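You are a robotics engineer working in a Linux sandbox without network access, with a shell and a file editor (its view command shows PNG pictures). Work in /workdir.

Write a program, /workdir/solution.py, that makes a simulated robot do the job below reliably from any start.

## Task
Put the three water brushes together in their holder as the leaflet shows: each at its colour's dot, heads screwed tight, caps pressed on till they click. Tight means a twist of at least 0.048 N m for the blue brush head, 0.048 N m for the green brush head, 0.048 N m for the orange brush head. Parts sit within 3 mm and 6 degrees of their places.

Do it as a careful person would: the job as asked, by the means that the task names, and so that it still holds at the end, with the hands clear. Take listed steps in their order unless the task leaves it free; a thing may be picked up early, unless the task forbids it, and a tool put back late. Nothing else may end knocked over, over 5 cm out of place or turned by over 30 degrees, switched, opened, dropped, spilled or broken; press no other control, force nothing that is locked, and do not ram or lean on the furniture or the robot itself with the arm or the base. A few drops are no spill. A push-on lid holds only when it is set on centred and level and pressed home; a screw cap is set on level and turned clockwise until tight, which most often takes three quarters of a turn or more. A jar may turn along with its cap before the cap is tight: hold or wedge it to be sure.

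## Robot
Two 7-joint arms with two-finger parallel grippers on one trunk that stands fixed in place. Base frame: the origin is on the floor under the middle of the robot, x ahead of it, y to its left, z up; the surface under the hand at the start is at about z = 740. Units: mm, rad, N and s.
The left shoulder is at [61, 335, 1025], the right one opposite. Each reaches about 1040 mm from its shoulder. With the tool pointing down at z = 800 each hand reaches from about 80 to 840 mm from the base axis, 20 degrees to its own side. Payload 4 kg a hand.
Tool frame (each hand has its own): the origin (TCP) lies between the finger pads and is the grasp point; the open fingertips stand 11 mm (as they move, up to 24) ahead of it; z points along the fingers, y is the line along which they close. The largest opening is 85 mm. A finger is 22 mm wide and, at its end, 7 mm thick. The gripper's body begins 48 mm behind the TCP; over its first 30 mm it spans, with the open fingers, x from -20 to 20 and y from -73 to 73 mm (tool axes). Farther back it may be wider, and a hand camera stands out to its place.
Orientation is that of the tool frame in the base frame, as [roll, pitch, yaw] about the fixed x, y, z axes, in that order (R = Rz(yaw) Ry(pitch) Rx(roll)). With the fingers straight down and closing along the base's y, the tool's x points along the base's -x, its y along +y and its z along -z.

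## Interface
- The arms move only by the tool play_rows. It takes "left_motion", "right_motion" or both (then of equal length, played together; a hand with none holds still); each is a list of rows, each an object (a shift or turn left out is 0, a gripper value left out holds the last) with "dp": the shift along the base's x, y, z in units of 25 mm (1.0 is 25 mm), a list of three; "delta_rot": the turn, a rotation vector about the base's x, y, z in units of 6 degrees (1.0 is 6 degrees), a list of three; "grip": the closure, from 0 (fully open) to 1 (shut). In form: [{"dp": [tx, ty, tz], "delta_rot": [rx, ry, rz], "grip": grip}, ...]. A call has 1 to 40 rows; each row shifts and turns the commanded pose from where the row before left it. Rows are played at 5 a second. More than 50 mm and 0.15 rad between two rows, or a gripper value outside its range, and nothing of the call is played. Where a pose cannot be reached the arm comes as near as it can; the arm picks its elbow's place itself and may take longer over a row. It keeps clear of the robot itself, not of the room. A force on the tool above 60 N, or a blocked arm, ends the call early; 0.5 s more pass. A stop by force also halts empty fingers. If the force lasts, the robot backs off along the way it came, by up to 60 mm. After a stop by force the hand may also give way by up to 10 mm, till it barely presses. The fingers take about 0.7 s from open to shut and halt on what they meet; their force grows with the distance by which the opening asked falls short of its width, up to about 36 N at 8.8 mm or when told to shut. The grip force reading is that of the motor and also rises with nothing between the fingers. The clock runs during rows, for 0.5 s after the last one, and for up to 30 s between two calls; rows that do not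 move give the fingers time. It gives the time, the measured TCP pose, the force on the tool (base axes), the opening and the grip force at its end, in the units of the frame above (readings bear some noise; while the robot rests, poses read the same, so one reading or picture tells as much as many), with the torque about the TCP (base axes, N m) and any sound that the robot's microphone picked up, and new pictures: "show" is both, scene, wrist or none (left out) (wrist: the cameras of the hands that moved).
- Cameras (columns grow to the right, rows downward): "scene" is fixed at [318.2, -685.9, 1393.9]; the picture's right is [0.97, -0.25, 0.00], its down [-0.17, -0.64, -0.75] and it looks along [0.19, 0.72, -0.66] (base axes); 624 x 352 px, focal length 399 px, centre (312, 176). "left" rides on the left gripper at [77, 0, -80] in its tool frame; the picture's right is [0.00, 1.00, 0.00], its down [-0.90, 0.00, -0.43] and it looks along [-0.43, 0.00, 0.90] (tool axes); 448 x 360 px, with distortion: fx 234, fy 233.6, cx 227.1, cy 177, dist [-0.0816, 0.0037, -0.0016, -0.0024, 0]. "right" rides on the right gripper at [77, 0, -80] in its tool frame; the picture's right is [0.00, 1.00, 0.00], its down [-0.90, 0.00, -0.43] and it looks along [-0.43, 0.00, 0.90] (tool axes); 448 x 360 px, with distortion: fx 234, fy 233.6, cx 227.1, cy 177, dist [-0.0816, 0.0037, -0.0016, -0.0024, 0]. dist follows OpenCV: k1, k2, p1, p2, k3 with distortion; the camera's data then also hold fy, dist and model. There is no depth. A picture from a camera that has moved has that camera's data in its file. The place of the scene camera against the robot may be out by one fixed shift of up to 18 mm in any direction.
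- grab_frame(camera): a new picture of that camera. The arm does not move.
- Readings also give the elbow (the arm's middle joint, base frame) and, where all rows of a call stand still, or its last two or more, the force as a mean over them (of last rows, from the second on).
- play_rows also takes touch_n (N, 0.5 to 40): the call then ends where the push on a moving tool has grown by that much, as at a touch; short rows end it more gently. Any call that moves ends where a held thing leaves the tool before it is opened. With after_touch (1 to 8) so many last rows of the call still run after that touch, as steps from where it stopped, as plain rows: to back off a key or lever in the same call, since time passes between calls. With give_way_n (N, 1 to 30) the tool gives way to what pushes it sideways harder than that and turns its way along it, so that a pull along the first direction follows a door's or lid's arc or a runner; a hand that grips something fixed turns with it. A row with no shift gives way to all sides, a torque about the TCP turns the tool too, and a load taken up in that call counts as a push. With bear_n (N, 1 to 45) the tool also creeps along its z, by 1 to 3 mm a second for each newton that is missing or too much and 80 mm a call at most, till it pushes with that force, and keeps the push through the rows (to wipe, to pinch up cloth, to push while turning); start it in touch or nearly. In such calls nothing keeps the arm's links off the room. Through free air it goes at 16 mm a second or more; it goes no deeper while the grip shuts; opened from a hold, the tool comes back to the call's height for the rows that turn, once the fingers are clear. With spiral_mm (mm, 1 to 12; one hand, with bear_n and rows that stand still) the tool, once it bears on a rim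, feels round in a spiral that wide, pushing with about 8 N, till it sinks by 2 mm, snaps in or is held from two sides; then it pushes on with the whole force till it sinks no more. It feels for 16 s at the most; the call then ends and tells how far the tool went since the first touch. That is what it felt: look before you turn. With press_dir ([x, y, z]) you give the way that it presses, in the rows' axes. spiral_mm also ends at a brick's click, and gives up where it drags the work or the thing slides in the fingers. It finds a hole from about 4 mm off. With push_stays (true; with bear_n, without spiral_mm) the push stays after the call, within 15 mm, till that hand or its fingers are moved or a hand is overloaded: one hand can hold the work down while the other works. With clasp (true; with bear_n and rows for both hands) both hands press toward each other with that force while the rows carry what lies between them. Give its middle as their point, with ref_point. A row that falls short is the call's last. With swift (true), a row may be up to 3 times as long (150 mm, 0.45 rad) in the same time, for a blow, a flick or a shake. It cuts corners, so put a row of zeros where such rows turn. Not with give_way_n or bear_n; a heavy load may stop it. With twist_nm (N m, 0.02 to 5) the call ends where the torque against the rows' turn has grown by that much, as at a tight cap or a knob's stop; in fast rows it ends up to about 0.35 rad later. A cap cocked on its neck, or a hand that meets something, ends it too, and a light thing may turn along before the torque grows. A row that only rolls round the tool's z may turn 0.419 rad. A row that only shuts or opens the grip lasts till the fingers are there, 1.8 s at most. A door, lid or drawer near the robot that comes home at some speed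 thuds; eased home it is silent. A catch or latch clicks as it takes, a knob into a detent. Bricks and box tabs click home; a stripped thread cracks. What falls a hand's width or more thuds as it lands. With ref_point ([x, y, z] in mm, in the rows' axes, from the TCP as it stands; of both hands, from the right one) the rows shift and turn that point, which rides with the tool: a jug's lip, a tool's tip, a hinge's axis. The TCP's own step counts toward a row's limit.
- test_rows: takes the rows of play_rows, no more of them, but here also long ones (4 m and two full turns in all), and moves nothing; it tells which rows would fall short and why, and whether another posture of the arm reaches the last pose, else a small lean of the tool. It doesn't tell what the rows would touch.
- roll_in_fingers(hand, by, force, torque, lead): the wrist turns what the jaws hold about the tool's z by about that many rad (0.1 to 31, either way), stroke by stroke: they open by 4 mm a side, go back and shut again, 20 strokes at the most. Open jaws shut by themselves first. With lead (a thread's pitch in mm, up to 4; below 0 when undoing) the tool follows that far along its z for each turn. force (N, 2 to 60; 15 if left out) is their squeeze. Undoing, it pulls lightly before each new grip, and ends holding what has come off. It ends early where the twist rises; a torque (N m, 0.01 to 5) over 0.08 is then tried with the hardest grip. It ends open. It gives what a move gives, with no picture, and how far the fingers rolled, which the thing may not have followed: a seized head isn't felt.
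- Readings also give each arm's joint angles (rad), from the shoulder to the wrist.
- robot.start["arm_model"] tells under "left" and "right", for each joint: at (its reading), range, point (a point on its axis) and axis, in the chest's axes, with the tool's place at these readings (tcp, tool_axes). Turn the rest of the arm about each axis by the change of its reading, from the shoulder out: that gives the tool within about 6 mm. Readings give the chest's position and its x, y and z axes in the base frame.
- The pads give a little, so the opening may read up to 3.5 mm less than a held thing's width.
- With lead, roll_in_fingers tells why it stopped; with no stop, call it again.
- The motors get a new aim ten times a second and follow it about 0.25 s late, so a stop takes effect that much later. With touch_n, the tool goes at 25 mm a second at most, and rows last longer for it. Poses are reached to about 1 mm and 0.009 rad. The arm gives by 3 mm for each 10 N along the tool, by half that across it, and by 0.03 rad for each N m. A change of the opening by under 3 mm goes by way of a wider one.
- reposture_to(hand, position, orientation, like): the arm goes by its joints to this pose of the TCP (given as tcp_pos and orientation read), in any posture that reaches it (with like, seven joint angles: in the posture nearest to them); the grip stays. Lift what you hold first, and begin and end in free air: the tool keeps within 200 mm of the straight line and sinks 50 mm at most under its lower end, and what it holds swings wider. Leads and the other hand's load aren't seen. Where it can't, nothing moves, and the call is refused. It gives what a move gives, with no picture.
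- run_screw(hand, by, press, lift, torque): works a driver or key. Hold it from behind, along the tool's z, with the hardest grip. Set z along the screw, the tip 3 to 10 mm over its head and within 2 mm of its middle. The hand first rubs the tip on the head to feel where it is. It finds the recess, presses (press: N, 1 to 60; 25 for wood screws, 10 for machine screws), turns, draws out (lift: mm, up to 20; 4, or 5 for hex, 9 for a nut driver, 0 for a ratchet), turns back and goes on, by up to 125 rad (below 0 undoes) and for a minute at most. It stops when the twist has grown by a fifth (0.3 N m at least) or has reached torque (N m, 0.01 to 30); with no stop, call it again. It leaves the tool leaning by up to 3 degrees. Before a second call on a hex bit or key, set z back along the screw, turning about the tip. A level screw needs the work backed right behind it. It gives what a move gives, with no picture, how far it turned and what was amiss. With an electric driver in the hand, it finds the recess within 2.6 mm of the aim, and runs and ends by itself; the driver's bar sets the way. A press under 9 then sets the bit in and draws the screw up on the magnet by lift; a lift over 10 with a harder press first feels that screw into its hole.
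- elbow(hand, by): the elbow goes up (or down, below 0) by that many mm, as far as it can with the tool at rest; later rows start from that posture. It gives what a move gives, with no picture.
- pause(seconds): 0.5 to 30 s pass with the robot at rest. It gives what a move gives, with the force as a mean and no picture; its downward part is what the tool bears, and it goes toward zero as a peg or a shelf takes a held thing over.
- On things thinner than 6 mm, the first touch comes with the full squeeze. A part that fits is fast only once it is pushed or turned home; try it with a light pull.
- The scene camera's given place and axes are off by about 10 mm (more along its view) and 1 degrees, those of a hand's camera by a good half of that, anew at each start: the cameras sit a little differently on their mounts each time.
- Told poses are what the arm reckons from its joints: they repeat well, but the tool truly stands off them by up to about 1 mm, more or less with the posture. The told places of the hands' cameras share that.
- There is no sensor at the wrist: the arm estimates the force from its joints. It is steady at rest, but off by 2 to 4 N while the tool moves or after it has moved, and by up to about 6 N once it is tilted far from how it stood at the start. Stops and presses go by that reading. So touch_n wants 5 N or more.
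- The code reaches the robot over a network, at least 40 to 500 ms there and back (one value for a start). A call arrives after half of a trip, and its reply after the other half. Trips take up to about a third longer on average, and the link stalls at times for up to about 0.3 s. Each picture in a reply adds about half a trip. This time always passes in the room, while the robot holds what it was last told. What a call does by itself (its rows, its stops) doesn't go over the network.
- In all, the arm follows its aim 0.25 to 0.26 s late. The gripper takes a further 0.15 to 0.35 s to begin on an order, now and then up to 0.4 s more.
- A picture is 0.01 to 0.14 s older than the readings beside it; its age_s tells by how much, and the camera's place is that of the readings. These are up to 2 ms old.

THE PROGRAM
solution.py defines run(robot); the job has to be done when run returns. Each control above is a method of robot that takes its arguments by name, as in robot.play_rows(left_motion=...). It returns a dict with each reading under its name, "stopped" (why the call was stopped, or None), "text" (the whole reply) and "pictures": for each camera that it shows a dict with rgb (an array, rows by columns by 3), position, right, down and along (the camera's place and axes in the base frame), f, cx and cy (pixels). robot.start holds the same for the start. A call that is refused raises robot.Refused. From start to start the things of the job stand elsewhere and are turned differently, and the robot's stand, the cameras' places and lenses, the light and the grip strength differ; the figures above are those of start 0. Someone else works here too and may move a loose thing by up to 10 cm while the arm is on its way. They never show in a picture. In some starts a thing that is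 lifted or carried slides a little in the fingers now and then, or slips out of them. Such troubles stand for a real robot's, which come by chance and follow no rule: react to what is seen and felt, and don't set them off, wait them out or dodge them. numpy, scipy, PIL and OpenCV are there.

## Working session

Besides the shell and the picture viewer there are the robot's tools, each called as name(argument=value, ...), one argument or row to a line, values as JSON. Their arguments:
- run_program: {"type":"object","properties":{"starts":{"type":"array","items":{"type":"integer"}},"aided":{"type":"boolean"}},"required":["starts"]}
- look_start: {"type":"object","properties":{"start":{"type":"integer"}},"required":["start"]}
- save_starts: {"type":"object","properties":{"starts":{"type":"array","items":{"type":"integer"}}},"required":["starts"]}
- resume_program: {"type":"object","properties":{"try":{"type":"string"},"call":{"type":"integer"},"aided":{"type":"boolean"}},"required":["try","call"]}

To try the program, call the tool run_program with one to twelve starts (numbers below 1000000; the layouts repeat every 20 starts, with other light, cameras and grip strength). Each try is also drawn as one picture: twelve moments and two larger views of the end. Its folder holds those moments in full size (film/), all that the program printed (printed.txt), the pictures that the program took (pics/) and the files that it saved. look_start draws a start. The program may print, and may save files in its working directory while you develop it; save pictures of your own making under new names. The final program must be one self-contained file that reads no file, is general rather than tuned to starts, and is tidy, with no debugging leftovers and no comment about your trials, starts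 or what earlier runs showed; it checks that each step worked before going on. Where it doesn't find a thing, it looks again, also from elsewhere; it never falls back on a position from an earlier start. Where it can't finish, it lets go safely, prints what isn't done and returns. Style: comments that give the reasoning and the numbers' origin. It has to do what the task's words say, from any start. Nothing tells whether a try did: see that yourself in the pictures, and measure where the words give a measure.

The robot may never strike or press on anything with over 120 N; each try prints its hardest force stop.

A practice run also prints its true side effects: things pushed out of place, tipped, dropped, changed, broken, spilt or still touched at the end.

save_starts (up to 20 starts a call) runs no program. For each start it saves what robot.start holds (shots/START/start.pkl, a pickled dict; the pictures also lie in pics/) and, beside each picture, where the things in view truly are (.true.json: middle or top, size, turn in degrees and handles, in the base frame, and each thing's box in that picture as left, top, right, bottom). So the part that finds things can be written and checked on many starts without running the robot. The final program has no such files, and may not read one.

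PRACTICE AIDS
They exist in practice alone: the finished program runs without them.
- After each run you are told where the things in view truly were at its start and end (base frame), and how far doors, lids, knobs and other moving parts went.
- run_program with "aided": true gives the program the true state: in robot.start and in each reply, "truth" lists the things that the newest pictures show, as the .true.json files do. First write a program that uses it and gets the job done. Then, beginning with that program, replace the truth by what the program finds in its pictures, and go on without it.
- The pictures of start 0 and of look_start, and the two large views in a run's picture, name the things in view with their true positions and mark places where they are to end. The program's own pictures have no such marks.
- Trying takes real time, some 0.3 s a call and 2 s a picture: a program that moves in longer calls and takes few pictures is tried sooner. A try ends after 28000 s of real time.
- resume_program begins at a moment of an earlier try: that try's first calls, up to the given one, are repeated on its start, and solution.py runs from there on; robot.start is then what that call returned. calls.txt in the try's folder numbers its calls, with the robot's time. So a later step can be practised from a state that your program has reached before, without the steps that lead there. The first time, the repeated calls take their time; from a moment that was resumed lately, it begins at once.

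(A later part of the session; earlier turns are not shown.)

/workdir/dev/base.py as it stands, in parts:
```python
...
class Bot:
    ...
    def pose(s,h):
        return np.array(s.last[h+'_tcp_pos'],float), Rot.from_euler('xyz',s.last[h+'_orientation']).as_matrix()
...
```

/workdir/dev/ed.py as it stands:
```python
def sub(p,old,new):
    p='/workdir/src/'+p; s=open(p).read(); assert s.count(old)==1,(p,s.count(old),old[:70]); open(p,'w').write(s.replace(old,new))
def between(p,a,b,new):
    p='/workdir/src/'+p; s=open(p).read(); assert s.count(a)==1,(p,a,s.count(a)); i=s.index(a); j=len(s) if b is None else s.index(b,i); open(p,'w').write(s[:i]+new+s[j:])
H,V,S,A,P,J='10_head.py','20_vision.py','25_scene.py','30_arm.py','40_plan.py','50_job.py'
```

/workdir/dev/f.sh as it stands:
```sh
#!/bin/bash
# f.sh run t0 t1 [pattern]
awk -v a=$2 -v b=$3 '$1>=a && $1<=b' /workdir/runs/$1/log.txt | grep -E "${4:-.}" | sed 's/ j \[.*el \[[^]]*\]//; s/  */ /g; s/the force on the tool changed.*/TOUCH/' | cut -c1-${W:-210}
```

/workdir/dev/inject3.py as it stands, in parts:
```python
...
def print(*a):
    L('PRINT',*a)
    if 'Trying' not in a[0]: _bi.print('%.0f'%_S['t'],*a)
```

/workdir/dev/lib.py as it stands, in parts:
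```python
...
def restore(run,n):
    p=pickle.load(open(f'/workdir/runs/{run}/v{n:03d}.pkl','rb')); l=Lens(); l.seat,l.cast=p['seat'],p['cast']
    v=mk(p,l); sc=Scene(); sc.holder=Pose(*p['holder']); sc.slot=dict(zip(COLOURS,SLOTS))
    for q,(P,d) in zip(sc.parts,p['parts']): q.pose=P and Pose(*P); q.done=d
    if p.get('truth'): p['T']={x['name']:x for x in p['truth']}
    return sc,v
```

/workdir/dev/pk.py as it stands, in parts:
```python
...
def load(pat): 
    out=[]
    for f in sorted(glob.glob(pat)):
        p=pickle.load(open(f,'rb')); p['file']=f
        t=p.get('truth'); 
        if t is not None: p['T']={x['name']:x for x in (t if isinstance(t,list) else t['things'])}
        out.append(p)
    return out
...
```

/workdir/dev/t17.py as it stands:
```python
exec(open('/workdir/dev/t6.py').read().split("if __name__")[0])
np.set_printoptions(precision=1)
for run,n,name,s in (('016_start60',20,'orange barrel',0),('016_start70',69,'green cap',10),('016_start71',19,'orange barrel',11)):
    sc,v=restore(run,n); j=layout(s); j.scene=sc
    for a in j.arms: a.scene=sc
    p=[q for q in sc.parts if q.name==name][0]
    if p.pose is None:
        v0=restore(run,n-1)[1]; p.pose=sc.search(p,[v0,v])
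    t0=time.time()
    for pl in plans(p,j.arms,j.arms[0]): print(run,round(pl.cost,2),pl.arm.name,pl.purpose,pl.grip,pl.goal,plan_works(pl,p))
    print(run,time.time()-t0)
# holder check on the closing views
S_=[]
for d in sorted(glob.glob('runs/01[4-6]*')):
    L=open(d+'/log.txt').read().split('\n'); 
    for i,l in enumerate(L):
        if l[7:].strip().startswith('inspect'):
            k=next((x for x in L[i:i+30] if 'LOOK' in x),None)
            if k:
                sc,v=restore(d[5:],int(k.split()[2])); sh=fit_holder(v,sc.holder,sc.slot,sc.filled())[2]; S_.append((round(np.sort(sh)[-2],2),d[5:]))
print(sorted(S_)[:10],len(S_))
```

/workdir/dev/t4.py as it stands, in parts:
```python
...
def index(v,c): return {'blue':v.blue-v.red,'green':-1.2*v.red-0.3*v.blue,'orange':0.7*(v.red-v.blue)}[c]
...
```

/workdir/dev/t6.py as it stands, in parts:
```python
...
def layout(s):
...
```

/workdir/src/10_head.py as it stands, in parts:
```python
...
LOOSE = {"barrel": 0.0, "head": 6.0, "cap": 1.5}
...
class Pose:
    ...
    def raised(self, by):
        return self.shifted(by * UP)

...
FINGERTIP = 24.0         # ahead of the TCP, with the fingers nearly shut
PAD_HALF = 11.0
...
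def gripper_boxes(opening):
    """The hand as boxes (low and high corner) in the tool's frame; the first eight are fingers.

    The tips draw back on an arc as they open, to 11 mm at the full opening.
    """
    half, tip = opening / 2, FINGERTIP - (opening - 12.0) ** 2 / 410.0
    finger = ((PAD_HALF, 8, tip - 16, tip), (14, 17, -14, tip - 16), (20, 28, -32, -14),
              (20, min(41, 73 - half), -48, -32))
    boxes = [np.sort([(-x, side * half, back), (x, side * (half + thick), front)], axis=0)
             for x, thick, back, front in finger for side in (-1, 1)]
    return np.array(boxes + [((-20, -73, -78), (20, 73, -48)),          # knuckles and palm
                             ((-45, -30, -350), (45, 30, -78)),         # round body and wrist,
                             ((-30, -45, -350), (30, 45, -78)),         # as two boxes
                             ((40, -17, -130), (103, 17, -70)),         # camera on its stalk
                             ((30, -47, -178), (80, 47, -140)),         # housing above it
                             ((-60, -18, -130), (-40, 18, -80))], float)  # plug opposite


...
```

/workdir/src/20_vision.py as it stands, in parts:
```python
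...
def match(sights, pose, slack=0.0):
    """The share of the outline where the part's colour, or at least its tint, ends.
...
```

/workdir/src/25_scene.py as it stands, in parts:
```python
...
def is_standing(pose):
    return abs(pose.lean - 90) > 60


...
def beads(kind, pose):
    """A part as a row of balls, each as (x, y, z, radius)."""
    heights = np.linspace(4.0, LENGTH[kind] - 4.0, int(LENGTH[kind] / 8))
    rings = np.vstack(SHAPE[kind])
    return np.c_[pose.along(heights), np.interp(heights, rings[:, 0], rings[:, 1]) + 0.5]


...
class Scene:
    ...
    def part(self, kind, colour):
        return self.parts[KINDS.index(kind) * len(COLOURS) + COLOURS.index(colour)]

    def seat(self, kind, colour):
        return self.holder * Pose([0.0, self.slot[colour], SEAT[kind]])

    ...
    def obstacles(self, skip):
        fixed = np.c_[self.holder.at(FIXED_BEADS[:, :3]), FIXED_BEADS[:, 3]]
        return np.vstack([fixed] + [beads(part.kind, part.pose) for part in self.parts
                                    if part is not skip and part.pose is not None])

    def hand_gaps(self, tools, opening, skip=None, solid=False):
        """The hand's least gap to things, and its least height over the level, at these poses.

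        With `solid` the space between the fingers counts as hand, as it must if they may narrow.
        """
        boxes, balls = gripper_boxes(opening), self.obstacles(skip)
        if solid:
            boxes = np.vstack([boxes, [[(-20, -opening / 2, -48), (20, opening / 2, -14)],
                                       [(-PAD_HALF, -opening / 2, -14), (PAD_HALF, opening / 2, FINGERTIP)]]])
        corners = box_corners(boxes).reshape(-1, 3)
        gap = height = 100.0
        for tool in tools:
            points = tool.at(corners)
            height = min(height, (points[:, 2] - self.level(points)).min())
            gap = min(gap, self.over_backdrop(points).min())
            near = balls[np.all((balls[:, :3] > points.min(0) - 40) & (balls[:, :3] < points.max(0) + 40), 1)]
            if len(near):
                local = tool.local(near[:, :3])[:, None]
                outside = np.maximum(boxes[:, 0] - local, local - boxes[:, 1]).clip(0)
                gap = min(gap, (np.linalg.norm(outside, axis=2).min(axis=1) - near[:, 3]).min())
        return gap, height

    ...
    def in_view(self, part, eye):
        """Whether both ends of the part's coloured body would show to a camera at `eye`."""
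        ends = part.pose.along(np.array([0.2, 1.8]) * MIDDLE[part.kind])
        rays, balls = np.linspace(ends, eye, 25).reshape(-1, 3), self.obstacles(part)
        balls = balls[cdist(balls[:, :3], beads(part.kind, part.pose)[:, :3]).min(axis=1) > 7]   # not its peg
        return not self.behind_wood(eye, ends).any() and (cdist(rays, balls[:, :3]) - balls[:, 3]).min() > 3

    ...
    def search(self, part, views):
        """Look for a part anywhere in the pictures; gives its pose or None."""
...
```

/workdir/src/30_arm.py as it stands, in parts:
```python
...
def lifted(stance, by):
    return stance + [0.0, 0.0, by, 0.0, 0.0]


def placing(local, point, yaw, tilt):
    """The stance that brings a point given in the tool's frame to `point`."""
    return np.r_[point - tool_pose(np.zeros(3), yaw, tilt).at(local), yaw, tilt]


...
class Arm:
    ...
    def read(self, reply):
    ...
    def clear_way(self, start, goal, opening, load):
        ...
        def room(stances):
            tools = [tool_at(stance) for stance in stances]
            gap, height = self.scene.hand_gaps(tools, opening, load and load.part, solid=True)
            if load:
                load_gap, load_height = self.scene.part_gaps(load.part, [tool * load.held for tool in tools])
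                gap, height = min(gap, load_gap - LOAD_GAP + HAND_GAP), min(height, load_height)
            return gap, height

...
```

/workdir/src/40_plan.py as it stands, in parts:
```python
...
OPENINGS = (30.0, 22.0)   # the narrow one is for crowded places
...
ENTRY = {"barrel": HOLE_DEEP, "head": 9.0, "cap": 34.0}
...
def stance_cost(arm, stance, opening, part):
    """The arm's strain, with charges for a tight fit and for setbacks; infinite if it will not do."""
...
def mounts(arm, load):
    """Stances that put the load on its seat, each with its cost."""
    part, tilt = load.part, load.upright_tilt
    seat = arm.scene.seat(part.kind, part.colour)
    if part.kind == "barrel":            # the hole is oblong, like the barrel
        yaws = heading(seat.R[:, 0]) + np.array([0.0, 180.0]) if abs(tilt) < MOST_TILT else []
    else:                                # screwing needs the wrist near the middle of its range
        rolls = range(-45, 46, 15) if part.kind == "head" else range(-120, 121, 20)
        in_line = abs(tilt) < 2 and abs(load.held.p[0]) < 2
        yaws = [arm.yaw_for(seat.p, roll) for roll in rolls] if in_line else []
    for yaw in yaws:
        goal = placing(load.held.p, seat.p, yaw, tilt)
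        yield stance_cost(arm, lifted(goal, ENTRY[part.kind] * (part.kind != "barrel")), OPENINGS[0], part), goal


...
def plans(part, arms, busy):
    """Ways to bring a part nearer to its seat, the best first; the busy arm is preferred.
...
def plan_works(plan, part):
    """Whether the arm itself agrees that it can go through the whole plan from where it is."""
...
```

View /workdir/pics/a.png

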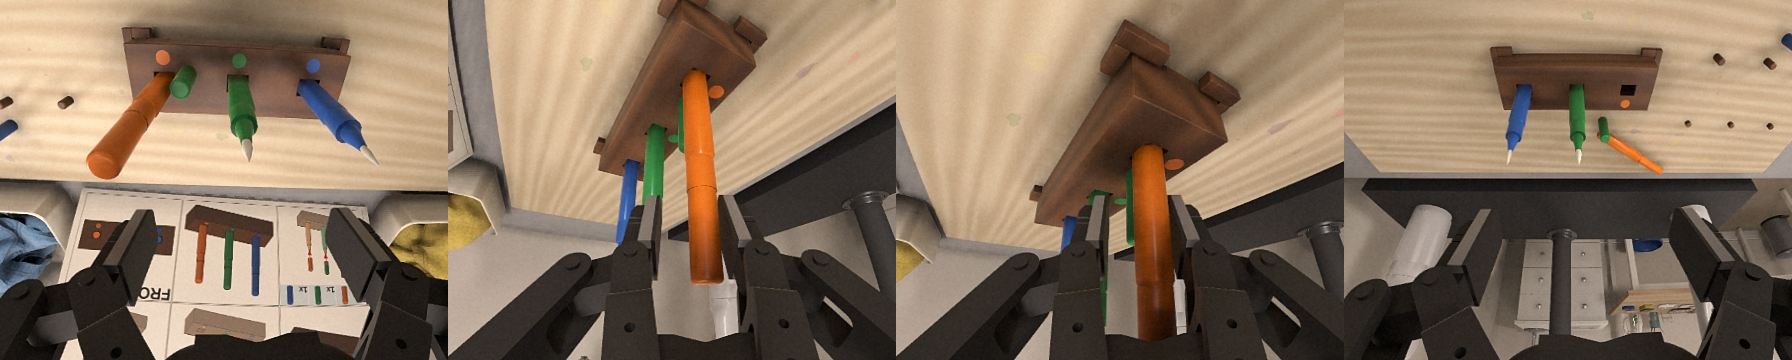

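```bash
cd /workdir; W=230 dev/f.sh 017_start74 634 1335 "PRINT|approach|shove|SEARCH|CONF|inspect|put_d" | grep -v "blue\|orange" | head -40
```

```text
 639.9 SEARCH green head [v54,v55] None ([559.0, -67.0, 800.0], -66.0, 89, 789.0)
 645.2 SEARCH green head [v54,v55,v56] None ([559.0, -67.0, 800.0], -66.0, 89, 789.0)
 662.0 SEARCH green head [v54,v55,v56,v57] (array([559.5, -67.7, 798.9]), 90, '0.93') ([559.0, -67.0, 800.0], -66.0, 89, 789.0)
 676.2 PRINT Trying again: no grip on the green head was found.
 690.7 SEARCH green head [v58,v59] None ([559.0, -67.0, 800.0], -66.0, 89, 789.0)
 696.8 SEARCH green head [v58,v59,v60] None ([559.0, -67.0, 800.0], -66.0, 89, 789.0)
 706.6 SEARCH green head [v58,v59,v60,v61] None ([559.0, -67.0, 800.0], -66.0, 89, 789.0)
 711.9 SEARCH green head [v59,v60,v61,v62] None ([559.0, -67.0, 800.0], -66.0, 89, 789.0)
 725.3 SEARCH green head [v60,v61,v62,v63] None ([559.0, -67.0, 800.0], -66.0, 89, 789.0)
 735.9 SEARCH green head [v61,v62,v63,v64] None ([559.0, -67.0, 800.0], -66.0, 89, 789.0)
 740.0 SEARCH green head [v62,v63,v64,v65] None ([559.0, -67.0, 800.0], -66.0, 89, 789.0)
 749.8 SEARCH green head [v63,v64,v65,v66] None ([559.0, -67.0, 800.0], -66.0, 89, 789.0)
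 755.1 SEARCH green head [v64,v65,v66,v67] None ([559.0, -67.0, 800.0], -66.0, 89, 789.0)
 761.9 SEARCH green head [v65,v66,v67,v68] None ([559.0, -67.0, 800.0], -66.0, 89, 789.0)
 768.2 SEARCH green head [v66,v67,v68,v69] None ([559.0, -67.0, 800.0], -66.0, 89, 789.0)
 771.4 SEARCH green head [v67,v68,v69,v70] None ([559.0, -67.0, 800.0], -66.0, 89, 789.0)
 779.4 . l [506.5 390.7 968.1 64.1 -7.9] w 85.1 F [-3.7, -1.1, -2.4] left hand out of reach, approached as far as the arm can: row 1
 781.2 . l [527.6 395.9 954. 56.8 -9.3] w 85.1 F [-0.6, -2.7, -1.1] left hand out of reach, approached as far as the arm can: row 1
 783.6 . l [548.4 401. 940.5 49.6 -10.6] w 85.1 F [0.2, -2.6, -0.8] left hand out of reach, approached as far as the arm can: row 1
 785.5 SEARCH green head [v68,v69,v70,v71] None ([559.0, -67.0, 800.0], -66.0, 89, 789.0)
 791.4 SEARCH green head [v69,v70,v71,v72] None ([559.0, -67.0, 800.0], -66.0, 89, 789.0)
 801.0 SEARCH green head [v70,v71,v72,v73] None ([559.0, -67.0, 800.0], -66.0, 89, 789.0)
 810.7 SEARCH green head [v71,v72,v73,v74] None ([559.0, -67.0, 800.0], -66.0, 89, 789.0)
 821.9 SEARCH green head [v72,v73,v74,v75] None ([559.0, -67.0, 800.0], -66.0, 89, 789.0)
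 830.7 SEARCH green head [v73,v74,v75,v76] None ([559.0, -67.0, 800.0], -66.0, 89, 789.0)
 846.6 SEARCH green head [v74,v75,v76,v77] None ([559.0, -67.0, 800.0], -66.0, 89, 789.0)
 858.2 SEARCH green head [v75,v76,v77,v78] None ([559.0, -67.0, 800.0], -66.0, 89, 789.0)
 866.8 SEARCH green head [v76,v77,v78,v79] None ([559.0, -67.0, 800.0], -66.0, 89, 789.0)
 886.4 SEARCH green head [v77,v78,v79,v80] None ([559.0, -67.0, 800.0], -66.0, 89, 789.0)
 899.0 SEARCH green head [v78,v79,v80,v81] None ([559.0, -67.0, 800.0], -66.0, 89, 789.0)
 911.3 SEARCH green head [v79,v80,v81,v82] None ([559.0, -67.0, 800.0], -66.0, 89, 789.0)
 923.1 SEARCH green head [v80,v81,v82,v83] None ([559.0, -67.0, 800.0], -66.0, 89, 789.0)
 930.6 SEARCH green head [v81,v82,v83,v84] None ([559.0, -67.0, 800.0], -66.0, 89, 789.0)
 941.4 SEARCH green head [v82,v83,v84,v85] None ([559.0, -67.0, 800.0], -66.0, 89, 789.0)
 944.6 SEARCH green head [v83,v84,v85,v86] None ([559.0, -67.0, 800.0], -66.0, 89, 789.0)
 944.6 PRINT Trying again: the green head was not found.
 966.2 put_down right [stand] 
1249.8 put_down right [stand] 
1295.8 inspect 
1314.7 SEARCH green head [v115,v116] (array([483.6, -28.6, 765.2]), 90, '0.79') ([483.0, -28.0, 766.0], -30.0, 89, 755.0)
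```

```bash
cd /workdir; python3 - <<'E'
import pickle,glob
last=None
for f in sorted(glob.glob('runs/017_start74/v*.pkl'))[50:]:
    T={x['name']:x for x in pickle.load(open(f,'rb'))['truth']}
    c=[tuple(T[n]['centre'])+(T[n]['tilt'],) if n in T else None for n in ('green brush barrel','green brush head')]
    if c!=last and any(c): print(f[-8:],c)
    last=c
E
W=200 dev/f.sh 017_start74 944 1320 "PRINT|approach|shove|LOOK|heard|inspect|put_d" | cut -c1-150 | grep -v "LOOK [0-9]* load" | awk '{printf "%s | ", $0} END {print ""}' | sed 's/  */ /g' | cut -c1-2500
```

```text
v051.pkl [(494.0, -99.0, 798.0, 89), (559.0, -67.0, 800.0, 89)]
v092.pkl [(493.0, -99.0, 798.0, 89), (558.0, -67.0, 800.0, 89)]
v110.pkl [(448.0, -92.0, 765.0, 89), (483.0, -28.0, 766.0, 89)]
v112.pkl [(447.0, -92.0, 765.0, 89), (483.0, -28.0, 766.0, 89)]
 944.6 LOOK 86 | 944.6 PRINT Trying again: the green head was not found. | 949.1 approach Plan(1.35 right [ 504. -523.4 765.3 -108.9 50. ] 30.0 stand [ 514.8 -435.6 784.7 120. -40. ]) blue head | 953.8 LOOK 87 | 960.9 LOOK 88 | 966.2 put_down right [stand] | 983.5 approach Plan(0.70 right [ 506.5 -420.5 786.7 105. 0. ] 30.0 mount [ 535.8 -20.4 884.7 -179.5 0. ]) blue head | 985.9 LOOK 89 | 994.8 LOOK 90 | 1112.2 LOOK 92 | 1112.2 approach Plan(0.62 right [ 630.5 -240.4 789.7 225. 0. ] 30.0 mount [ 536. -140.4 905.7 -143.7 0. ]) orange cap | 1117.7 LOOK 93 | 1125.7 LOOK 94 | 1133.4 PRINT Trying again: the orange cap slipped out of the fingers. | 1140.9 LOOK 95 | 1144.3 LOOK 96 | 1144.3 approach Plan(0.61 right [ 630.4 -240.9 789.7 255. 0. ] 30.0 mount [ 536. -140.4 905.7 -103.7 0. ]) orange cap | 1148.7 LOOK 97 | 1155.6 LOOK 98 | 1171.8 . r [ 536.3 -140.2 906.7 -463.6 0.4] w 14.1 F [1.5, 0.7, -2.1] heard: snap stopped in row 16 (right hand): TOUCH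 | 1176.0 LOOK 100 | 1176.0 approach Plan(0.61 right [ 504.4 -302.5 789.7 255. 0. ] 30.0 mount [ 535.8 -20.4 905.7 -115. -0. ]) blue cap | 1179.8 LOOK 101 | 1188.7 LOOK 102 | 1197.5 PRINT Trying again: the blue cap slipped out of the fingers. | 1204.1 LOOK 103 | 1208.7 LOOK 104 | 1214.6 LOOK 105 | 1221.5 LOOK 106 | 1226.8 LOOK 107 | 1226.8 approach Plan(2.50 right [ 506.8 -120.6 820. 345. -35. ] 30.0 stand [ 450.5 -111.6 786. 330. -35. ]) blue cap | 1235.9 LOOK 108 | 1244.9 LOOK 109 | 1249.8 put_down right [stand] | 1264.3 approach Plan(0.69 right [ 465.9 -120.5 789.7 15. 0. ] 30.0 mount [535.8 -20.4 905.7 -15. 0. ]) blue cap | 1267.4 LOOK 110 | 1276.3 LOOK 111 | 1291.8 . r [ 538. -20.2 906. -375.1 -0.3] w 13.7 F [-1.6, -0.7, -2.3] heard: snap stopped in row 4 (right hand): TOUCH | 1295.8 LOOK 113 | 1295.8 inspect | 1306.0 LOOK 114 | 1310.2 LOOK 115 | 1314.7 LOOK 116 | 1318.1 . r [ 604.1 -88.3 1066.6 -560.8 -11.7] w 85.1 F [-0.1, -0.1, -2.0] right hand out of reach, approached as far as the arm can: row 8 (row 8: joi | 1318.9 . r [ 604.1 -88.5 1068.7 -560.8 -11.7] w 85.1 F [-0.4, 0.8, -1.8] right hand out of reach, approached as far as the arm can: row 1 (row 1: join | 1318.9 PRINT Trying again: the right arm did not get where it was sent. | 
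```

```bash
cd /workdir; python3 - <<'E'
import glob,re
for f in sorted(glob.glob('runs/0*/log.txt')):
    L=open(f).read().split('\n')
    for i,l in enumerate(L):
        if 'PRINT' in l and ('slipped' in l or 'slid' in l) and not any('INJECT' in x for x in L[i-12:i]):
            j=max((k for k in range(i) if re.match(r'\s*[\d.]+\s+(mount|put_down) ',L[k])),default=None)
            if j is None: continue
            st=[x for x in L[j-1:i] if re.match(r'\s*[\d.]+\s+\. ',x)]
            g=lambda x:re.sub(r'\s+',' ',x[x.index('['):x.index(' F ')])
            foot=[x.split()[-1] for x in L[j:i] if 'FOOT' in x]
            print(f[5:-8],l.split('again: the')[1][:32],L[j].split()[1],'dt %.1f'%(float(l[:6])-float(L[j][:6])),g(st[0]),'->',g(st[-1]),foot)
E
```

```text
010_start0  green barrel has slid in the fi mount dt 5.7 [513.2 -29.1 882.2 -0.1 -59.7] w 16.0 -> [513.2 -29.1 882.2 -0.1 -59.7] w 16.0 ['3.11']
010_start0  green barrel has slid in the fi mount dt 6.8 [513.2 -29.4 887. -0.2 -50. ] w 16.0 -> [513.2 -29.4 887. -0.2 -50. ] w 16.0 ['4.4']
010_start0  green barrel has slid in the fi mount dt 5.8 [514.3 -28.8 890.9 -0.4 -40.2] w 16.0 -> [514.3 -28.8 890.9 -0.4 -40.2] w 16.0 ['2.99']
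010_start0  green barrel has slid in the fi mount dt 5.8 [514.8 -29.2 891.5 0. -39.8] w 16.0 -> [514.8 -29.2 891.5 0. -39.8] w 16.0 ['2.65']
010_start0  green head has slid in the fing mount dt 4.0 [ 535.5 -29.7 923.4 -450.5 -0. ] w 14.8 -> [ 535.5 -29.7 923.4 -450.5 -0. ] w 14.8 ['None']
010_start10  green barrel has slid in the fi mount dt 8.2 [ 457.3 120.2 891.6 -179.7 -39.7] w 15.9 -> [ 457.3 120.2 891.6 -179.7 -39.7] w 15.9 ['4.43']
010_start10  green barrel has slid in the fi mount dt 6.1 [455.6 120.4 890.5 179.9 -40. ] w 15.9 -> [455.6 120.4 890.5 179.9 -40. ] w 15.9 ['2.72']
010_start10  green barrel has slid in the fi mount dt 6.1 [456.3 120.4 890.2 180.1 -40.1] w 15.9 -> [456.3 120.4 890.2 180.1 -40.1] w 15.9 ['3.09']
010_start10  green barrel has slid in the fi mount dt 6.1 [455.5 121.3 891. 180.3 -39.8] w 15.9 -> [455.5 121.3 891. 180.3 -39.8] w 15.9 ['2.39']
010_start10  green barrel has slid in the fi mount dt 6.2 [454.4 120.9 891. 179.8 -39.9] w 15.9 -> [454.4 120.9 891. 179.8 -39.9] w 15.9 ['2.83']
010_start10  green barrel has slid in the fi mount dt 6.1 [456.2 121.4 890.2 180.2 -40. ] w 15.9 -> [456.2 121.4 890.2 180.2 -40. ] w 15.9 ['2.54']
010_start10  green barrel has slid in the fi mount dt 6.0 [455.7 120.9 890.6 179.8 -40. ] w 15.9 -> [455.7 120.9 890.6 179.8 -40. ] w 15.9 ['3.01']
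010_start10  green barrel has slid in the fi mount dt 6.2 [455.3 120. 890. 180.3 -40.1] w 15.9 -> [455.3 120. 890. 180.3 -40.1] w 15.9 ['2.41']
010_start10  green barrel has slid in the fi mount dt 6.1 [456.3 119.7 890.8 180.3 -40.4] w 15.9 -> [456.3 119.7 890.8 180.3 -40.4] w 15.9 ['2.82']
010_start10  green barrel has slid in the fi mount dt 6.1 [456.4 119.5 890.4 179.6 -40.1] w 15.9 -> [456.4 119.5 890.4 179.6 -40.1] w 15.9 ['2.66']
010_start10  blue barrel has slid in the fin mount dt 8.1 [458.1 180. 886.5 179.9 -49.8] w 15.9 -> [458.1 180. 886.5 179.9 -49.8] w 15.9 ['3.74']
010_start10  blue barrel has slid in the fin mount dt 6.3 [455.3 181.8 890.6 180.1 -40. ] w 15.9 -> [455.3 181.8 890.6 180.1 -40. ] w 15.9 ['2.86']
010_start10  blue barrel has slid in the fin mount dt 6.1 [456. 179.9 891.3 179.8 -40. ] w 15.9 -> [456. 179.9 891.3 179.8 -40. ] w 15.9 ['3.0']
010_start10  blue barrel has slid in the fin mount dt 6.5 [456.5 180.3 890.9 179.9 -40.1] w 15.9 -> [456.5 180.3 890.9 179.9 -40.1] w 15.9 ['2.87']
010_start10  blue barrel has slid in the fin mount dt 6.3 [454.8 181. 892.7 179.9 -39.9] w 15.9 -> [454.8 181. 892.7 179.9 -39.9] w 15.9 ['2.52']
010_start10  blue barrel has slid in the fin mount dt 6.5 [454.7 180.8 891.1 179.6 -40.1] w 15.9 -> [454.7 180.8 891.1 179.6 -40.1] w 15.9 ['3.24']
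010_start13  orange head has slid in the fin mount dt 18.5 [486.1 -90.4 923.4 240.7 0.2] w 14.7 -> [486.5 -88. 900.9 240.9 0. ] w 14.7 ['-0.79', 'None']
010_start15  orange head has slid in the fin mount dt 11.9 [ 585.3 -141.3 923.2 257.9 -0.1] w 14.8 -> [ 585.4 -138.5 901.7 257.8 0.1] w 14.8 ['-0.47', 'None']
010_start15  orange head has slid in the fin mount dt 18.9 [ 584.5 -140.7 924.9 227.7 0. ] w 14.8 -> [ 586.9 -138.9 902. 227.6 0.3] w 14.8 ['-0.59', 'None']
010_start15  orange head has slid in the fin mount dt 19.9 [ 584.4 -140.6 923.9 227.9 0. ] w 14.8 -> [ 586.9 -139.5 901.3 227.5 -0.2] w 14.8 ['-0.24', 'None']
012_start28  orange head has slid in the fin mount dt 11.0 [ 379. -272.9 785.4 239.9 -0.1] w 14.8 -> [ 486.1 -140. 921.6 236.7 -0.6] w 14.8 ['2.17', '3.05']
012_start37  orange barrel has slid in the f mount dt 76.2 [ 397.3 74.3 782.2 -209.8 60. ] w 16.0 -> [520.4 59. 896.4 -0.1 -29.8] w 16.0 ['1.02', '1.7', '3.09', '2.18', '2.46', '3.17', '4.72']
013_start37  green head has slid in the fing mount dt 3.8 [368.3 -78.9 786.2 150.3 0. ] w 14.8 -> [534.3 119.6 923.1 156.7 0.1] w 14.8 ['2.72']
014_start35  blue cap slipped out of the fin mount dt 4.1 [ 687.5 -361.3 791.9 -450.2 0.2] w 13.9 -> [ 600.3 -77.4 993.6 -457.7 0.4] w 0.0 []
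014_start35  blue cap slipped out of the fin mount dt 3.7 [ 571.9 -318.2 791.6 -630.2 0.3] w 13.7 -> [ 579.5 -85.7 993.3 -622.1 0.1] w 0.0 []
015_start50  green cap slipped out of the fi mount dt 2.2 [ 419.2 -151.2 788.5 809.9 0.3] w 14.0 -> [ 420.3 -149.9 991.5 809.9 0.4] w 0.0 []
015_start58  orange head has slid in the fin mount dt 5.7 [ 344.7 -219.3 785.1 29.8 -0.2] w 14.8 -> [434.6 -89.6 922.5 74.2 -0.2] w 14.8 ['2.63']
015_start59  blue cap slipped out of the fin mount dt 3.2 [ 602.9 -256.3 789.6 540.1 0.2] w 13.4 -> [553.7 -87.8 990.7 543.6 0.1] w 0.0 []
016_start62  blue head slipped out of the fi put_down dt 3.7 [ 519.1 -181.5 788. 629.8 20.2] w 14.8 -> [ 523.5 -229.3 852.6 659.8 20.2] w 0.0 []
016_start63  green cap has slid in the finge mount dt 10.0 [415.9 18.9 790.4 135. -0.2] w 13.6 -> [485.2 20.9 970.8 10.2 -0. ] w 13.6 ['-3.12']
016_start69  orange head has slid in the fin mount dt 6.7 [ 319.3 -120.6 784.9 14.8 -0.1] w 14.7 -> [484.9 11.1 921.2 84.2 -0. ] w 14.4 ['inf']
017_start60  blue cap has slid in the finger mount dt 3.0 [ 422.9 -110.7 790.1 330.3 0. ] w 13.7 -> [534.2 30.1 969.1 327.4 -0.1] w 13.7 ['-3.19']
017_start65  green head has slid in the fing mount dt 4.1 [ 380.3 -165. 787.1 194.7 -0. ] w 14.8 -> [434. -30.4 924.2 190.6 -0.2] w 14.8 ['-3.18']
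017_start76  green head has slid in the fing mount dt 6.4 [477.5 -72.5 789.1 90.3 -0. ] w 14.8 -> [534.6 70.6 926.2 184.4 0.3] w 14.5 ['inf']
017_start78  blue head has slid in the finge mount dt 8.5 [ 332.4 -392.2 786.4 450. -0.1] w 14.8 -> [434.3 30.7 923.5 552.8 0. ] w 14.4 ['inf']
017_start78  orange barrel has slid in the f mount dt 12.6 [ 324.1 -106.1 783.2 90. 40. ] w 16.1 -> [412.6 -90.6 885.6 0.1 -50.1] w 16.1 ['inf']
017_start78  orange barrel has slid in the f mount dt 19.3 [307.1 -19.8 779.1 240.1 60.1] w 16.1 -> [415.9 -90.1 892.4 0.5 -29.8] w 16.1 ['inf']
```

```bash
cd /workdir; cat > /tmp/e.py <<'E'
exec(open('/workdir/dev/ed.py').read())
sub(S,'''    def hand_gaps(self, tools, opening, skip=None, solid=False):
        """The hand's least gap to things, and its least height over the level, at these poses.

        With `solid` the space between the fingers counts as hand, as it must if they may narrow.
        """
        boxes, balls = gripper_boxes(opening), self.obstacles(skip)
        if solid:
            boxes = np.vstack([boxes, [[(-20, -opening / 2, -48), (20, opening / 2, -14)],
                                       [(-PAD_HALF, -opening / 2, -14), (PAD_HALF, opening / 2, FINGERTIP)]]])
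''','''    def around(self, part):
        """The obstacles but for the part itself and the peg that it may stand on."""
        balls = self.obstacles(part)
        if part is None or part.pose is None:
            return balls
        return balls[cdist(balls[:, :3], beads(part.kind, part.pose)[:, :3]).min(axis=1) > 7]

    def hand_gaps(self, tools, opening, skip=None):
        """The hand's least gap to things, and its least height over the level, at these poses."""
        boxes, balls = gripper_boxes(opening), self.around(skip)
''')
sub(S,'''        rays, balls = np.linspace(ends, eye, 25).reshape(-1, 3), self.obstacles(part)
        balls = balls[cdist(balls[:, :3], beads(part.kind, part.pose)[:, :3]).min(axis=1) > 7]   # not its peg
''','''        rays, balls = np.linspace(ends, eye, 25).reshape(-1, 3), self.around(part)
''')
sub(A,", load and load.part, solid=True)",", load and load.part)")
sub(H,'''    The tips draw back on an arc as they open, to 11 mm at the full opening.
''','''    The tips draw back on an arc as they open, to 11 mm at the full opening. The space between
    the fingers counts as hand too, since they may close on whatever is in it.
''')
sub(H,'''    return np.array(boxes + [((-20, -73, -78), (20, 73, -48)),          # knuckles and palm
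''','''    boxes += [((-x, -half, back), (x, half, front)) for x, back, front in ((PAD_HALF, -14, FINGERTIP), (20, -48, -14))]
    return np.array(boxes + [((-20, -73, -78), (20, 73, -48)),          # knuckles and palm
''')
E
python3 dev/t6.py > /tmp/before.txt; python3 /tmp/e.py; python3 dev/t6.py > /tmp/after.txt; paste -d'\n' /tmp/before.txt /tmp/after.txt | cut -c1-150 | head -44; python3 dev/t17.py | head -9;  W=200 dev/f.sh 017_start72 0 2000 | grep -A12 " shove P" | cut -c1-170 | head -16
```

```text
0 [535. -30.] lm1.0/30 lm1.1/40 lm1.1/30 rm0.7/0 rm0.7/0 rm0.7/0 rm0.6/0 rm0.7/0 rm0.7/0 1.7
0 [535. -30.] lm1.0/30 lm1.1/40 lm1.1/30 rm1.6/0 rm1.8/0 rm1.6/0 rm0.6/0 rm0.7/0 rm0.7/0 2.2
1 [485. -80.] lm0.9/40 lm1.1/40 lm0.9/40 rm0.9/0 rm0.7/0 rm0.7/0 rm0.7/0 rm0.8/0 rm0.6/0 1.8
1 [485. -80.] lm0.9/40 lm1.1/40 lm0.9/40 rm1.8/0 rm1.6/0 rm1.6/0 rm0.7/0 rm1.7/0 rm0.6/0 2.2
2 [535. -30.] lm1.0/30 lm1.1/40 lm1.1/30 rm0.7/0 rm0.7/0 rm0.7/0 rm0.6/0 rm0.6/0 rm0.7/0 1.4
2 [535. -30.] lm1.0/30 lm1.1/40 lm1.1/30 rm1.6/0 rm1.6/0 rm1.6/0 rm0.6/0 rm0.6/0 rm0.7/0 2.1
3 [485.  20.] lm0.9/40 lm1.0/40 lm1.1/40 rm0.7/0 rm0.7/0 rm0.7/0 rm0.6/0 rm0.6/0 rm0.6/0 2.0
3 [485.  20.] lm0.9/40 lm1.0/40 lm1.1/40 rm1.6/0 rm1.6/0 rm1.7/0 rm0.6/0 rm0.6/0 rm0.6/0 2.3
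4 [435.  70.] lm0.9/40 lm1.2/50 lm2.3/40 rm1.0/0 rm0.7/0 lm1.2/0 rm0.7/0 rm0.6/0 rm0.6/0 1.6
4 [435.  70.] lm0.9/40 lm1.2/50 lm2.3/40 rm1.9/0 rm1.9/0 lm2.1/0 rm0.7/0 rm0.6/0 rm0.6/0 2.4
5 [435. -30.] lm0.8/40 lm1.1/40 lm1.0/40 rm1.1/0 rm0.7/0 rm0.7/0 rm0.6/0 rm1.0/0 rm0.6/0 1.9
5 [435. -30.] lm0.8/40 lm1.1/40 lm1.0/40 rm1.9/0 rm1.6/0 rm1.6/0 rm0.6/0 rm1.4/0 rm0.6/0 1.7
6 [485. -30.] lm0.9/40 lm1.1/40 lm0.9/40 rm0.7/0 rm0.7/0 rm0.7/0 rm0.6/0 rm0.7/0 rm0.6/0 1.6
6 [485. -30.] lm0.9/40 lm1.1/40 lm0.9/40 rm1.6/0 rm1.6/0 rm1.6/0 rm0.6/0 rm0.7/0 rm0.6/0 1.8
7 [535. -30.] lm1.0/30 lm1.1/40 lm1.1/30 rm0.7/0 rs0.8/-20 rm0.7/0 rm0.8/0 rm0.6/0 rm0.6/0 3.9
7 [535. -30.] lm1.0/30 lm1.1/40 lm1.1/30 rm1.6/0 rs0.8/-20 rm1.6/0 rm0.8/0 rm0.6/0 rm0.6/0 4.0
8 [485. -80.] lm0.9/40 lm1.1/40 lm0.9/40 rm0.7/0 rs0.9/-20 rm0.9/0 rm0.6/0 rm0.6/0 rm0.6/0 3.6
8 [485. -80.] lm0.9/40 lm1.1/40 lm0.9/40 rm1.6/0 rs0.9/-20 rm1.8/0 rm0.6/0 rm0.6/0 rm0.6/0 4.6
9 [485.  70.] lm1.5/40 lm1.2/40 lm1.6/40 rm0.7/0 rm0.7/0 rm1.0/0 rm0.6/0 rm0.6/0 rm0.8/0 2.4
9 [485.  70.] lm1.5/40 lm1.2/40 lm1.6/40 rm1.6/0 rm1.6/0 rm1.9/0 rm0.6/0 rm0.6/0 rm0.8/0 2.9
10 [435. 120.] lm1.1/40 lm1.4/50 lm2.3/40 rm0.7/0 rm0.7/0 rm1.0/0 rm0.6/0 rm0.6/0 rm0.9/0 2.5
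10 [435. 120.] lm1.1/40 lm1.4/50 lm2.3/40 rm1.6/0 rm1.6/0 rm1.9/0 rm0.6/0 rm0.6/0 rm0.9/0 2.9
11 [435. 120.] lm1.1/40 lm1.4/50 lm2.3/40 rm0.7/0 rm0.7/0 rm0.9/0 rm0.6/0 rm0.6/0 rm0.9/0 2.8
11 [435. 120.] lm1.1/40 lm1.4/50 lm2.3/40 rm1.6/0 rm1.6/0 rm1.7/0 rm0.6/0 rm0.6/0 rm0.9/0 2.8
12 [535.  70.] lm1.1/40 lm1.2/40 lm1.3/40 rm0.7/0 rm0.8/0 rm1.1/0 rm0.7/0 rm0.8/0 rm1.1/0 1.8
12 [535.  70.] lm1.1/40 lm1.2/40 lm1.3/40 rm1.6/0 rm1.7/0 rm2.0/0 rm1.4/0 rm0.8/0 rm1.1/0 2.6
13 [485. -30.] lm0.9/40 lm1.1/40 lm0.9/40 rm0.7/0 rm0.8/0 rm0.7/0 rm0.7/0 rs0.8/50 rm0.6/0 1.7
13 [485. -30.] lm0.9/40 lm1.1/40 lm0.9/40 rm1.6/0 rm1.7/0 rm1.6/0 rm0.7/0 rs0.8/50 rm0.6/0 2.2
14 [535. -80.] lm1.1/30 lm1.1/40 lm1.1/40 rm0.7/0 rm0.7/0 rs1.0/50 rm0.6/0 rm0.6/0 rm0.6/0 1.5
14 [535. -80.] lm1.1/30 lm1.1/40 lm1.1/40 rm1.9/0 rm1.6/0 rs1.0/50 rm0.6/0 rm0.6/0 rm0.6/0 2.0
15 [585. -80.] lm1.4/30 lm1.2/30 lm1.3/30 rm0.7/0 rm0.7/0 rm0.7/0 rm0.7/0 rm1.2/0 rm0.7/0 1.2
15 [585. -80.] lm1.4/30 lm1.2/30 lm1.3/30 rm1.6/0 rm1.6/0 rm1.7/0 rm0.7/0 rm1.2/0 rm0.7/0 1.8
16 [535.  70.] lm1.1/40 lm1.2/40 lm1.3/40 rm0.7/0 rm0.8/0 rm1.1/0 rm0.6/0 rm0.8/0 rm1.2/0 2.0
16 [535.  70.] lm1.1/40 lm1.2/40 lm1.3/40 rm1.6/0 rm1.7/0 rm2.0/0 rm0.6/0 rm0.8/0 rm1.6/0 2.3
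17 [535. 120.] lm1.1/40 lm1.4/40 lm1.7/40 rm0.7/0 rm1.0/0 rm1.3/0 rm2.7/0n rm1.1/0 lm1.6/0 2.5
17 [535. 120.] lm1.1/40 lm1.4/40 lm1.7/40 rm1.6/0 rm1.9/0 rm2.2/0 rm2.7/0n rm1.2/0 lm1.6/0 3.0
18 [435. -30.] lm0.8/40 lm1.1/40 lm1.0/40 rm0.7/0 rm0.7/0 rm1.0/0 rm0.7/0 rm0.6/0 rm0.6/0 2.2
18 [435. -30.] lm0.8/40 lm1.1/40 lm1.0/40 rm1.6/0 rm1.6/0 rm1.9/0 rm0.7/0 rm0.6/0 rm0.6/0 2.6
19 [535. -80.] lm1.1/30 lm1.1/40 lm1.1/30 rm0.7/0 rm0.7/0 rm0.7/0 rm0.6/0 rm0.6/0 rm0.6/0 2.2
19 [535. -80.] lm1.1/30 lm1.1/40 lm1.1/30 rm1.6/0 rm1.6/0 rm1.6/0 rm0.6/0 rm0.6/0 rm0.6/0 2.0
016_start60 1.32 left shove [ 450.8  179.8  783.  -178.9    0. ] [ 540.8  181.6  783.  -178.9    0. ] True
016_start60 1.35 left shove [581.8 182.4 783.    1.1   0. ] [491.8 180.6 783.    1.1   0. ] True
016_start60 1.69 left shove [ 450.7  183.8  783.  -178.9    0. ] [ 540.7  185.6  783.  -178.9    0. ] True
016_start60 1.73 left shove [581.7 186.4 783.    1.1   0. ] [491.7 184.6 783.    1.1   0. ] True
016_start60 0.34943556785583496
016_start70 2.74 left shove [504.  -30.9 783.8   5.3   0. ] [469.2 -34.1 783.8   5.3   0. ] True
016_start70 2.74 right shove [504.  -30.9 783.8   5.3   0. ] [469.2 -34.1 783.8   5.3   0. ] True
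016_start70 0.35279393196105957
016_start71 0.04672741889953613
 196.0 shove Plan(2.01 left [ 461.4 273.6 783.1 -170.6 0. ] 0.0 shove [ 550.2 288.3 783.1 -170.6 0. ]) green barrel 
 196.0 feel left [549. 287.6 783.3 189.3 0.4] 
 203.0 . l [550.6 288.7 783.4 189.2 0.4] w 0.0 F [-0.3, -0.9, 0.8]
 204.5 . l [550.3 288.5 848.8 189.2 0.5] w 0.0 F [-0.1, 0.1, -1.4]
 204.5 advance green barrel 
 204.5 find [green barrel] 
 206.6 . l [550.2 288.6 848.3 189.2 0.2] w 84.7 F [-0.1, 0.7, -0.2]
 208.1 . l [554.2 298.1 876.4 223.9 -4. ] w 84.7 F [-0.3, 0.5, 0.3]
 209.7 . l [557.3 307.1 904.5 259. -8.5] w 84.7 F [0.6, -1.1, 0.3]
 211.3 . l [560.9 315.1 926.9 286.9 -12. ] w 84.7 F [-0.8, 0.2, -0.7]
 211.3 LOOK 29
 212.6 . l [579.2 279.5 926.2 284.7 -11.9] w 84.7 F [0.1, 0.0, 0.5]
 212.6 LOOK 30
```

```bash
cd /workdir; cat > /tmp/e.py <<'E'
exec(open('/workdir/dev/ed.py').read())
between(S,"    def around(self, part):","    def hand_gaps(",'''    def around(self, part):
        """The obstacles but for the part itself and, if it stands, the peg or the brush under it."""
        balls = self.obstacles(part)
        if part and is_standing(part.pose):
            return balls[np.linalg.norm(balls[:, :2] - part.pose.p[:2], axis=1) > 7]
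        return balls

''')
sub(P,'''    for yaw in yaws:
        goal = placing(load.held.p, seat.p, yaw, tilt)
        yield stance_cost(arm, lifted(goal, ENTRY[part.kind] * (part.kind != "barrel")), OPENINGS[0], part), goal
''','''    over = 0.0 if part.kind == "barrel" else ENTRY[part.kind] + 10.0     # or the part below is in the way
    for yaw in yaws:
        goal = placing(load.held.p, seat.p, yaw, tilt)
        yield stance_cost(arm, lifted(goal, over), OPENINGS[0], part), goal
''')
E
python3 /tmp/e.py; python3 dev/t6.py > /tmp/after.txt; diff <(cut -d' ' -f1-30 /tmp/before.txt | sed 's/ [0-9.]*$//') <(sed 's/ [0-9.]*$//' /tmp/after.txt) | cut -c1-150 | head -24
cat > dev/t19.py <<'E'
exec(open('/workdir/dev/t6.py').read().split("if __name__")[0])
np.set_printoptions(precision=1)
for run,n,name,s in (('017_start78',90,'green cap',18),('017_start74',53,'green head',14)):
    sc,v=restore(run,n); j=layout(s); j.scene=sc
    for a in j.arms: a.scene=sc
    p=[q for q in sc.parts if q.name==name][0]
    if p.pose is None:
        v0=restore(run,n-1)[1]; p.pose=sc.search(p,[v0,v])
    for pl in itertools.islice(plans(p,j.arms,j.arms[1]),3): print(run,round(pl.cost,2),pl.arm.name,pl.purpose,pl.grip,pl.goal,plan_works(pl,p))
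j=layout(0); sc=j.scene
for p in sc.parts:
    if p.kind!='barrel':
        p.pose=sc.seat(p.kind,p.colour).raised(LOOSE[p.kind]); pl=next(plans(p,j.arms,j.arms[1])); print(p.name,pl.cost,pl.purpose,pl.grip)
    p.pose=sc.seat(p.kind,p.colour); p.done=True
E
python3 dev/t19.py
```

```text
1,2c1,2
< 0 [535. -30.] lm1.0/30 lm1.1/40 lm1.1/30 rm0.7/0 rm0.7/0 rm0.7/0 rm0.6/0 rm0.7/0 rm0.7/0
< 1 [485. -80.] lm0.9/40 lm1.1/40 lm0.9/40 rm0.9/0 rm0.7/0 rm0.7/0 rm0.7/0 rm0.8/0 rm0.6/0
---
> 0 [535. -30.] lm1.0/30 lm1.1/40 lm1.1/30 rm0.7/0 rm0.9/0 rm0.7/0 rm0.6/0 rm0.7/0 rm0.7/0
> 1 [485. -80.] lm0.9/40 lm1.1/40 lm0.9/40 rm0.9/0 rm0.7/0 rm0.7/0 rm0.7/0 rm1.7/0 rm0.6/0
4,6c4,6
< 3 [485.  20.] lm0.9/40 lm1.0/40 lm1.1/40 rm0.7/0 rm0.7/0 rm0.7/0 rm0.6/0 rm0.6/0 rm0.6/0
< 4 [435.  70.] lm0.9/40 lm1.2/50 lm2.3/40 rm1.0/0 rm0.7/0 lm1.2/0 rm0.7/0 rm0.6/0 rm0.6/0
< 5 [435. -30.] lm0.8/40 lm1.1/40 lm1.0/40 rm1.1/0 rm0.7/0 rm0.7/0 rm0.6/0 rm1.0/0 rm0.6/0
---
> 3 [485.  20.] lm0.9/40 lm1.0/40 lm1.1/40 rm0.7/0 rm0.7/0 rm0.8/0 rm0.6/0 rm0.6/0 rm0.6/0
> 4 [435.  70.] lm0.9/40 lm1.2/50 lm2.3/40 rm1.0/0 rm1.1/0 lm1.2/0 rm0.7/0 rm0.6/0 rm0.6/0
> 5 [435. -30.] lm0.8/40 lm1.1/40 lm1.0/40 rm1.1/0 rm0.7/0 rm0.7/0 rm0.6/0 rm1.4/0 rm0.6/0
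8c8
< 7 [535. -30.] lm1.0/30 lm1.1/40 lm1.1/30 rm0.7/0 rs0.8/-20 rm0.7/0 rm0.8/0 rm0.6/0 rm0.6/0
---
> 7 [535. -30.] lm1.0/30 lm1.1/40 lm1.1/30 rm0.7/0 rs0.8/-20 rm0.7/0 rm0.8/0 rm0.6/0 rm0.7/0
10c10
< 9 [485.  70.] lm1.5/40 lm1.2/40 lm1.6/40 rm0.7/0 rm0.7/0 rm1.0/0 rm0.6/0 rm0.6/0 rm0.8/0
---
> 9 [485.  70.] lm1.5/40 lm1.2/40 lm1.6/40 rm0.7/0 rm0.7/0 rm1.0/0 rm0.6/0 rm0.6/0 rm0.9/0
13c13
< 12 [535.  70.] lm1.1/40 lm1.2/40 lm1.3/40 rm0.7/0 rm0.8/0 rm1.1/0 rm0.7/0 rm0.8/0 rm1.1/0
orange head 0.705183932216205 mount [535. -90. 891.   0.   0.]
green head 0.7007619911088507 mount [535. -30. 891.   0.   0.]
blue head 0.6972663375921346 mount [535.  30. 891.   0.   0.]
orange cap 0.6224023265466649 mount [535.  -90.  907.5 345.    0. ]
green cap 0.6178928520657054 mount [535.  -30.  907.5   0.    0. ]
blue cap 0.659123099932917 mount [535.   30.  907.5   0.    0. ]
```

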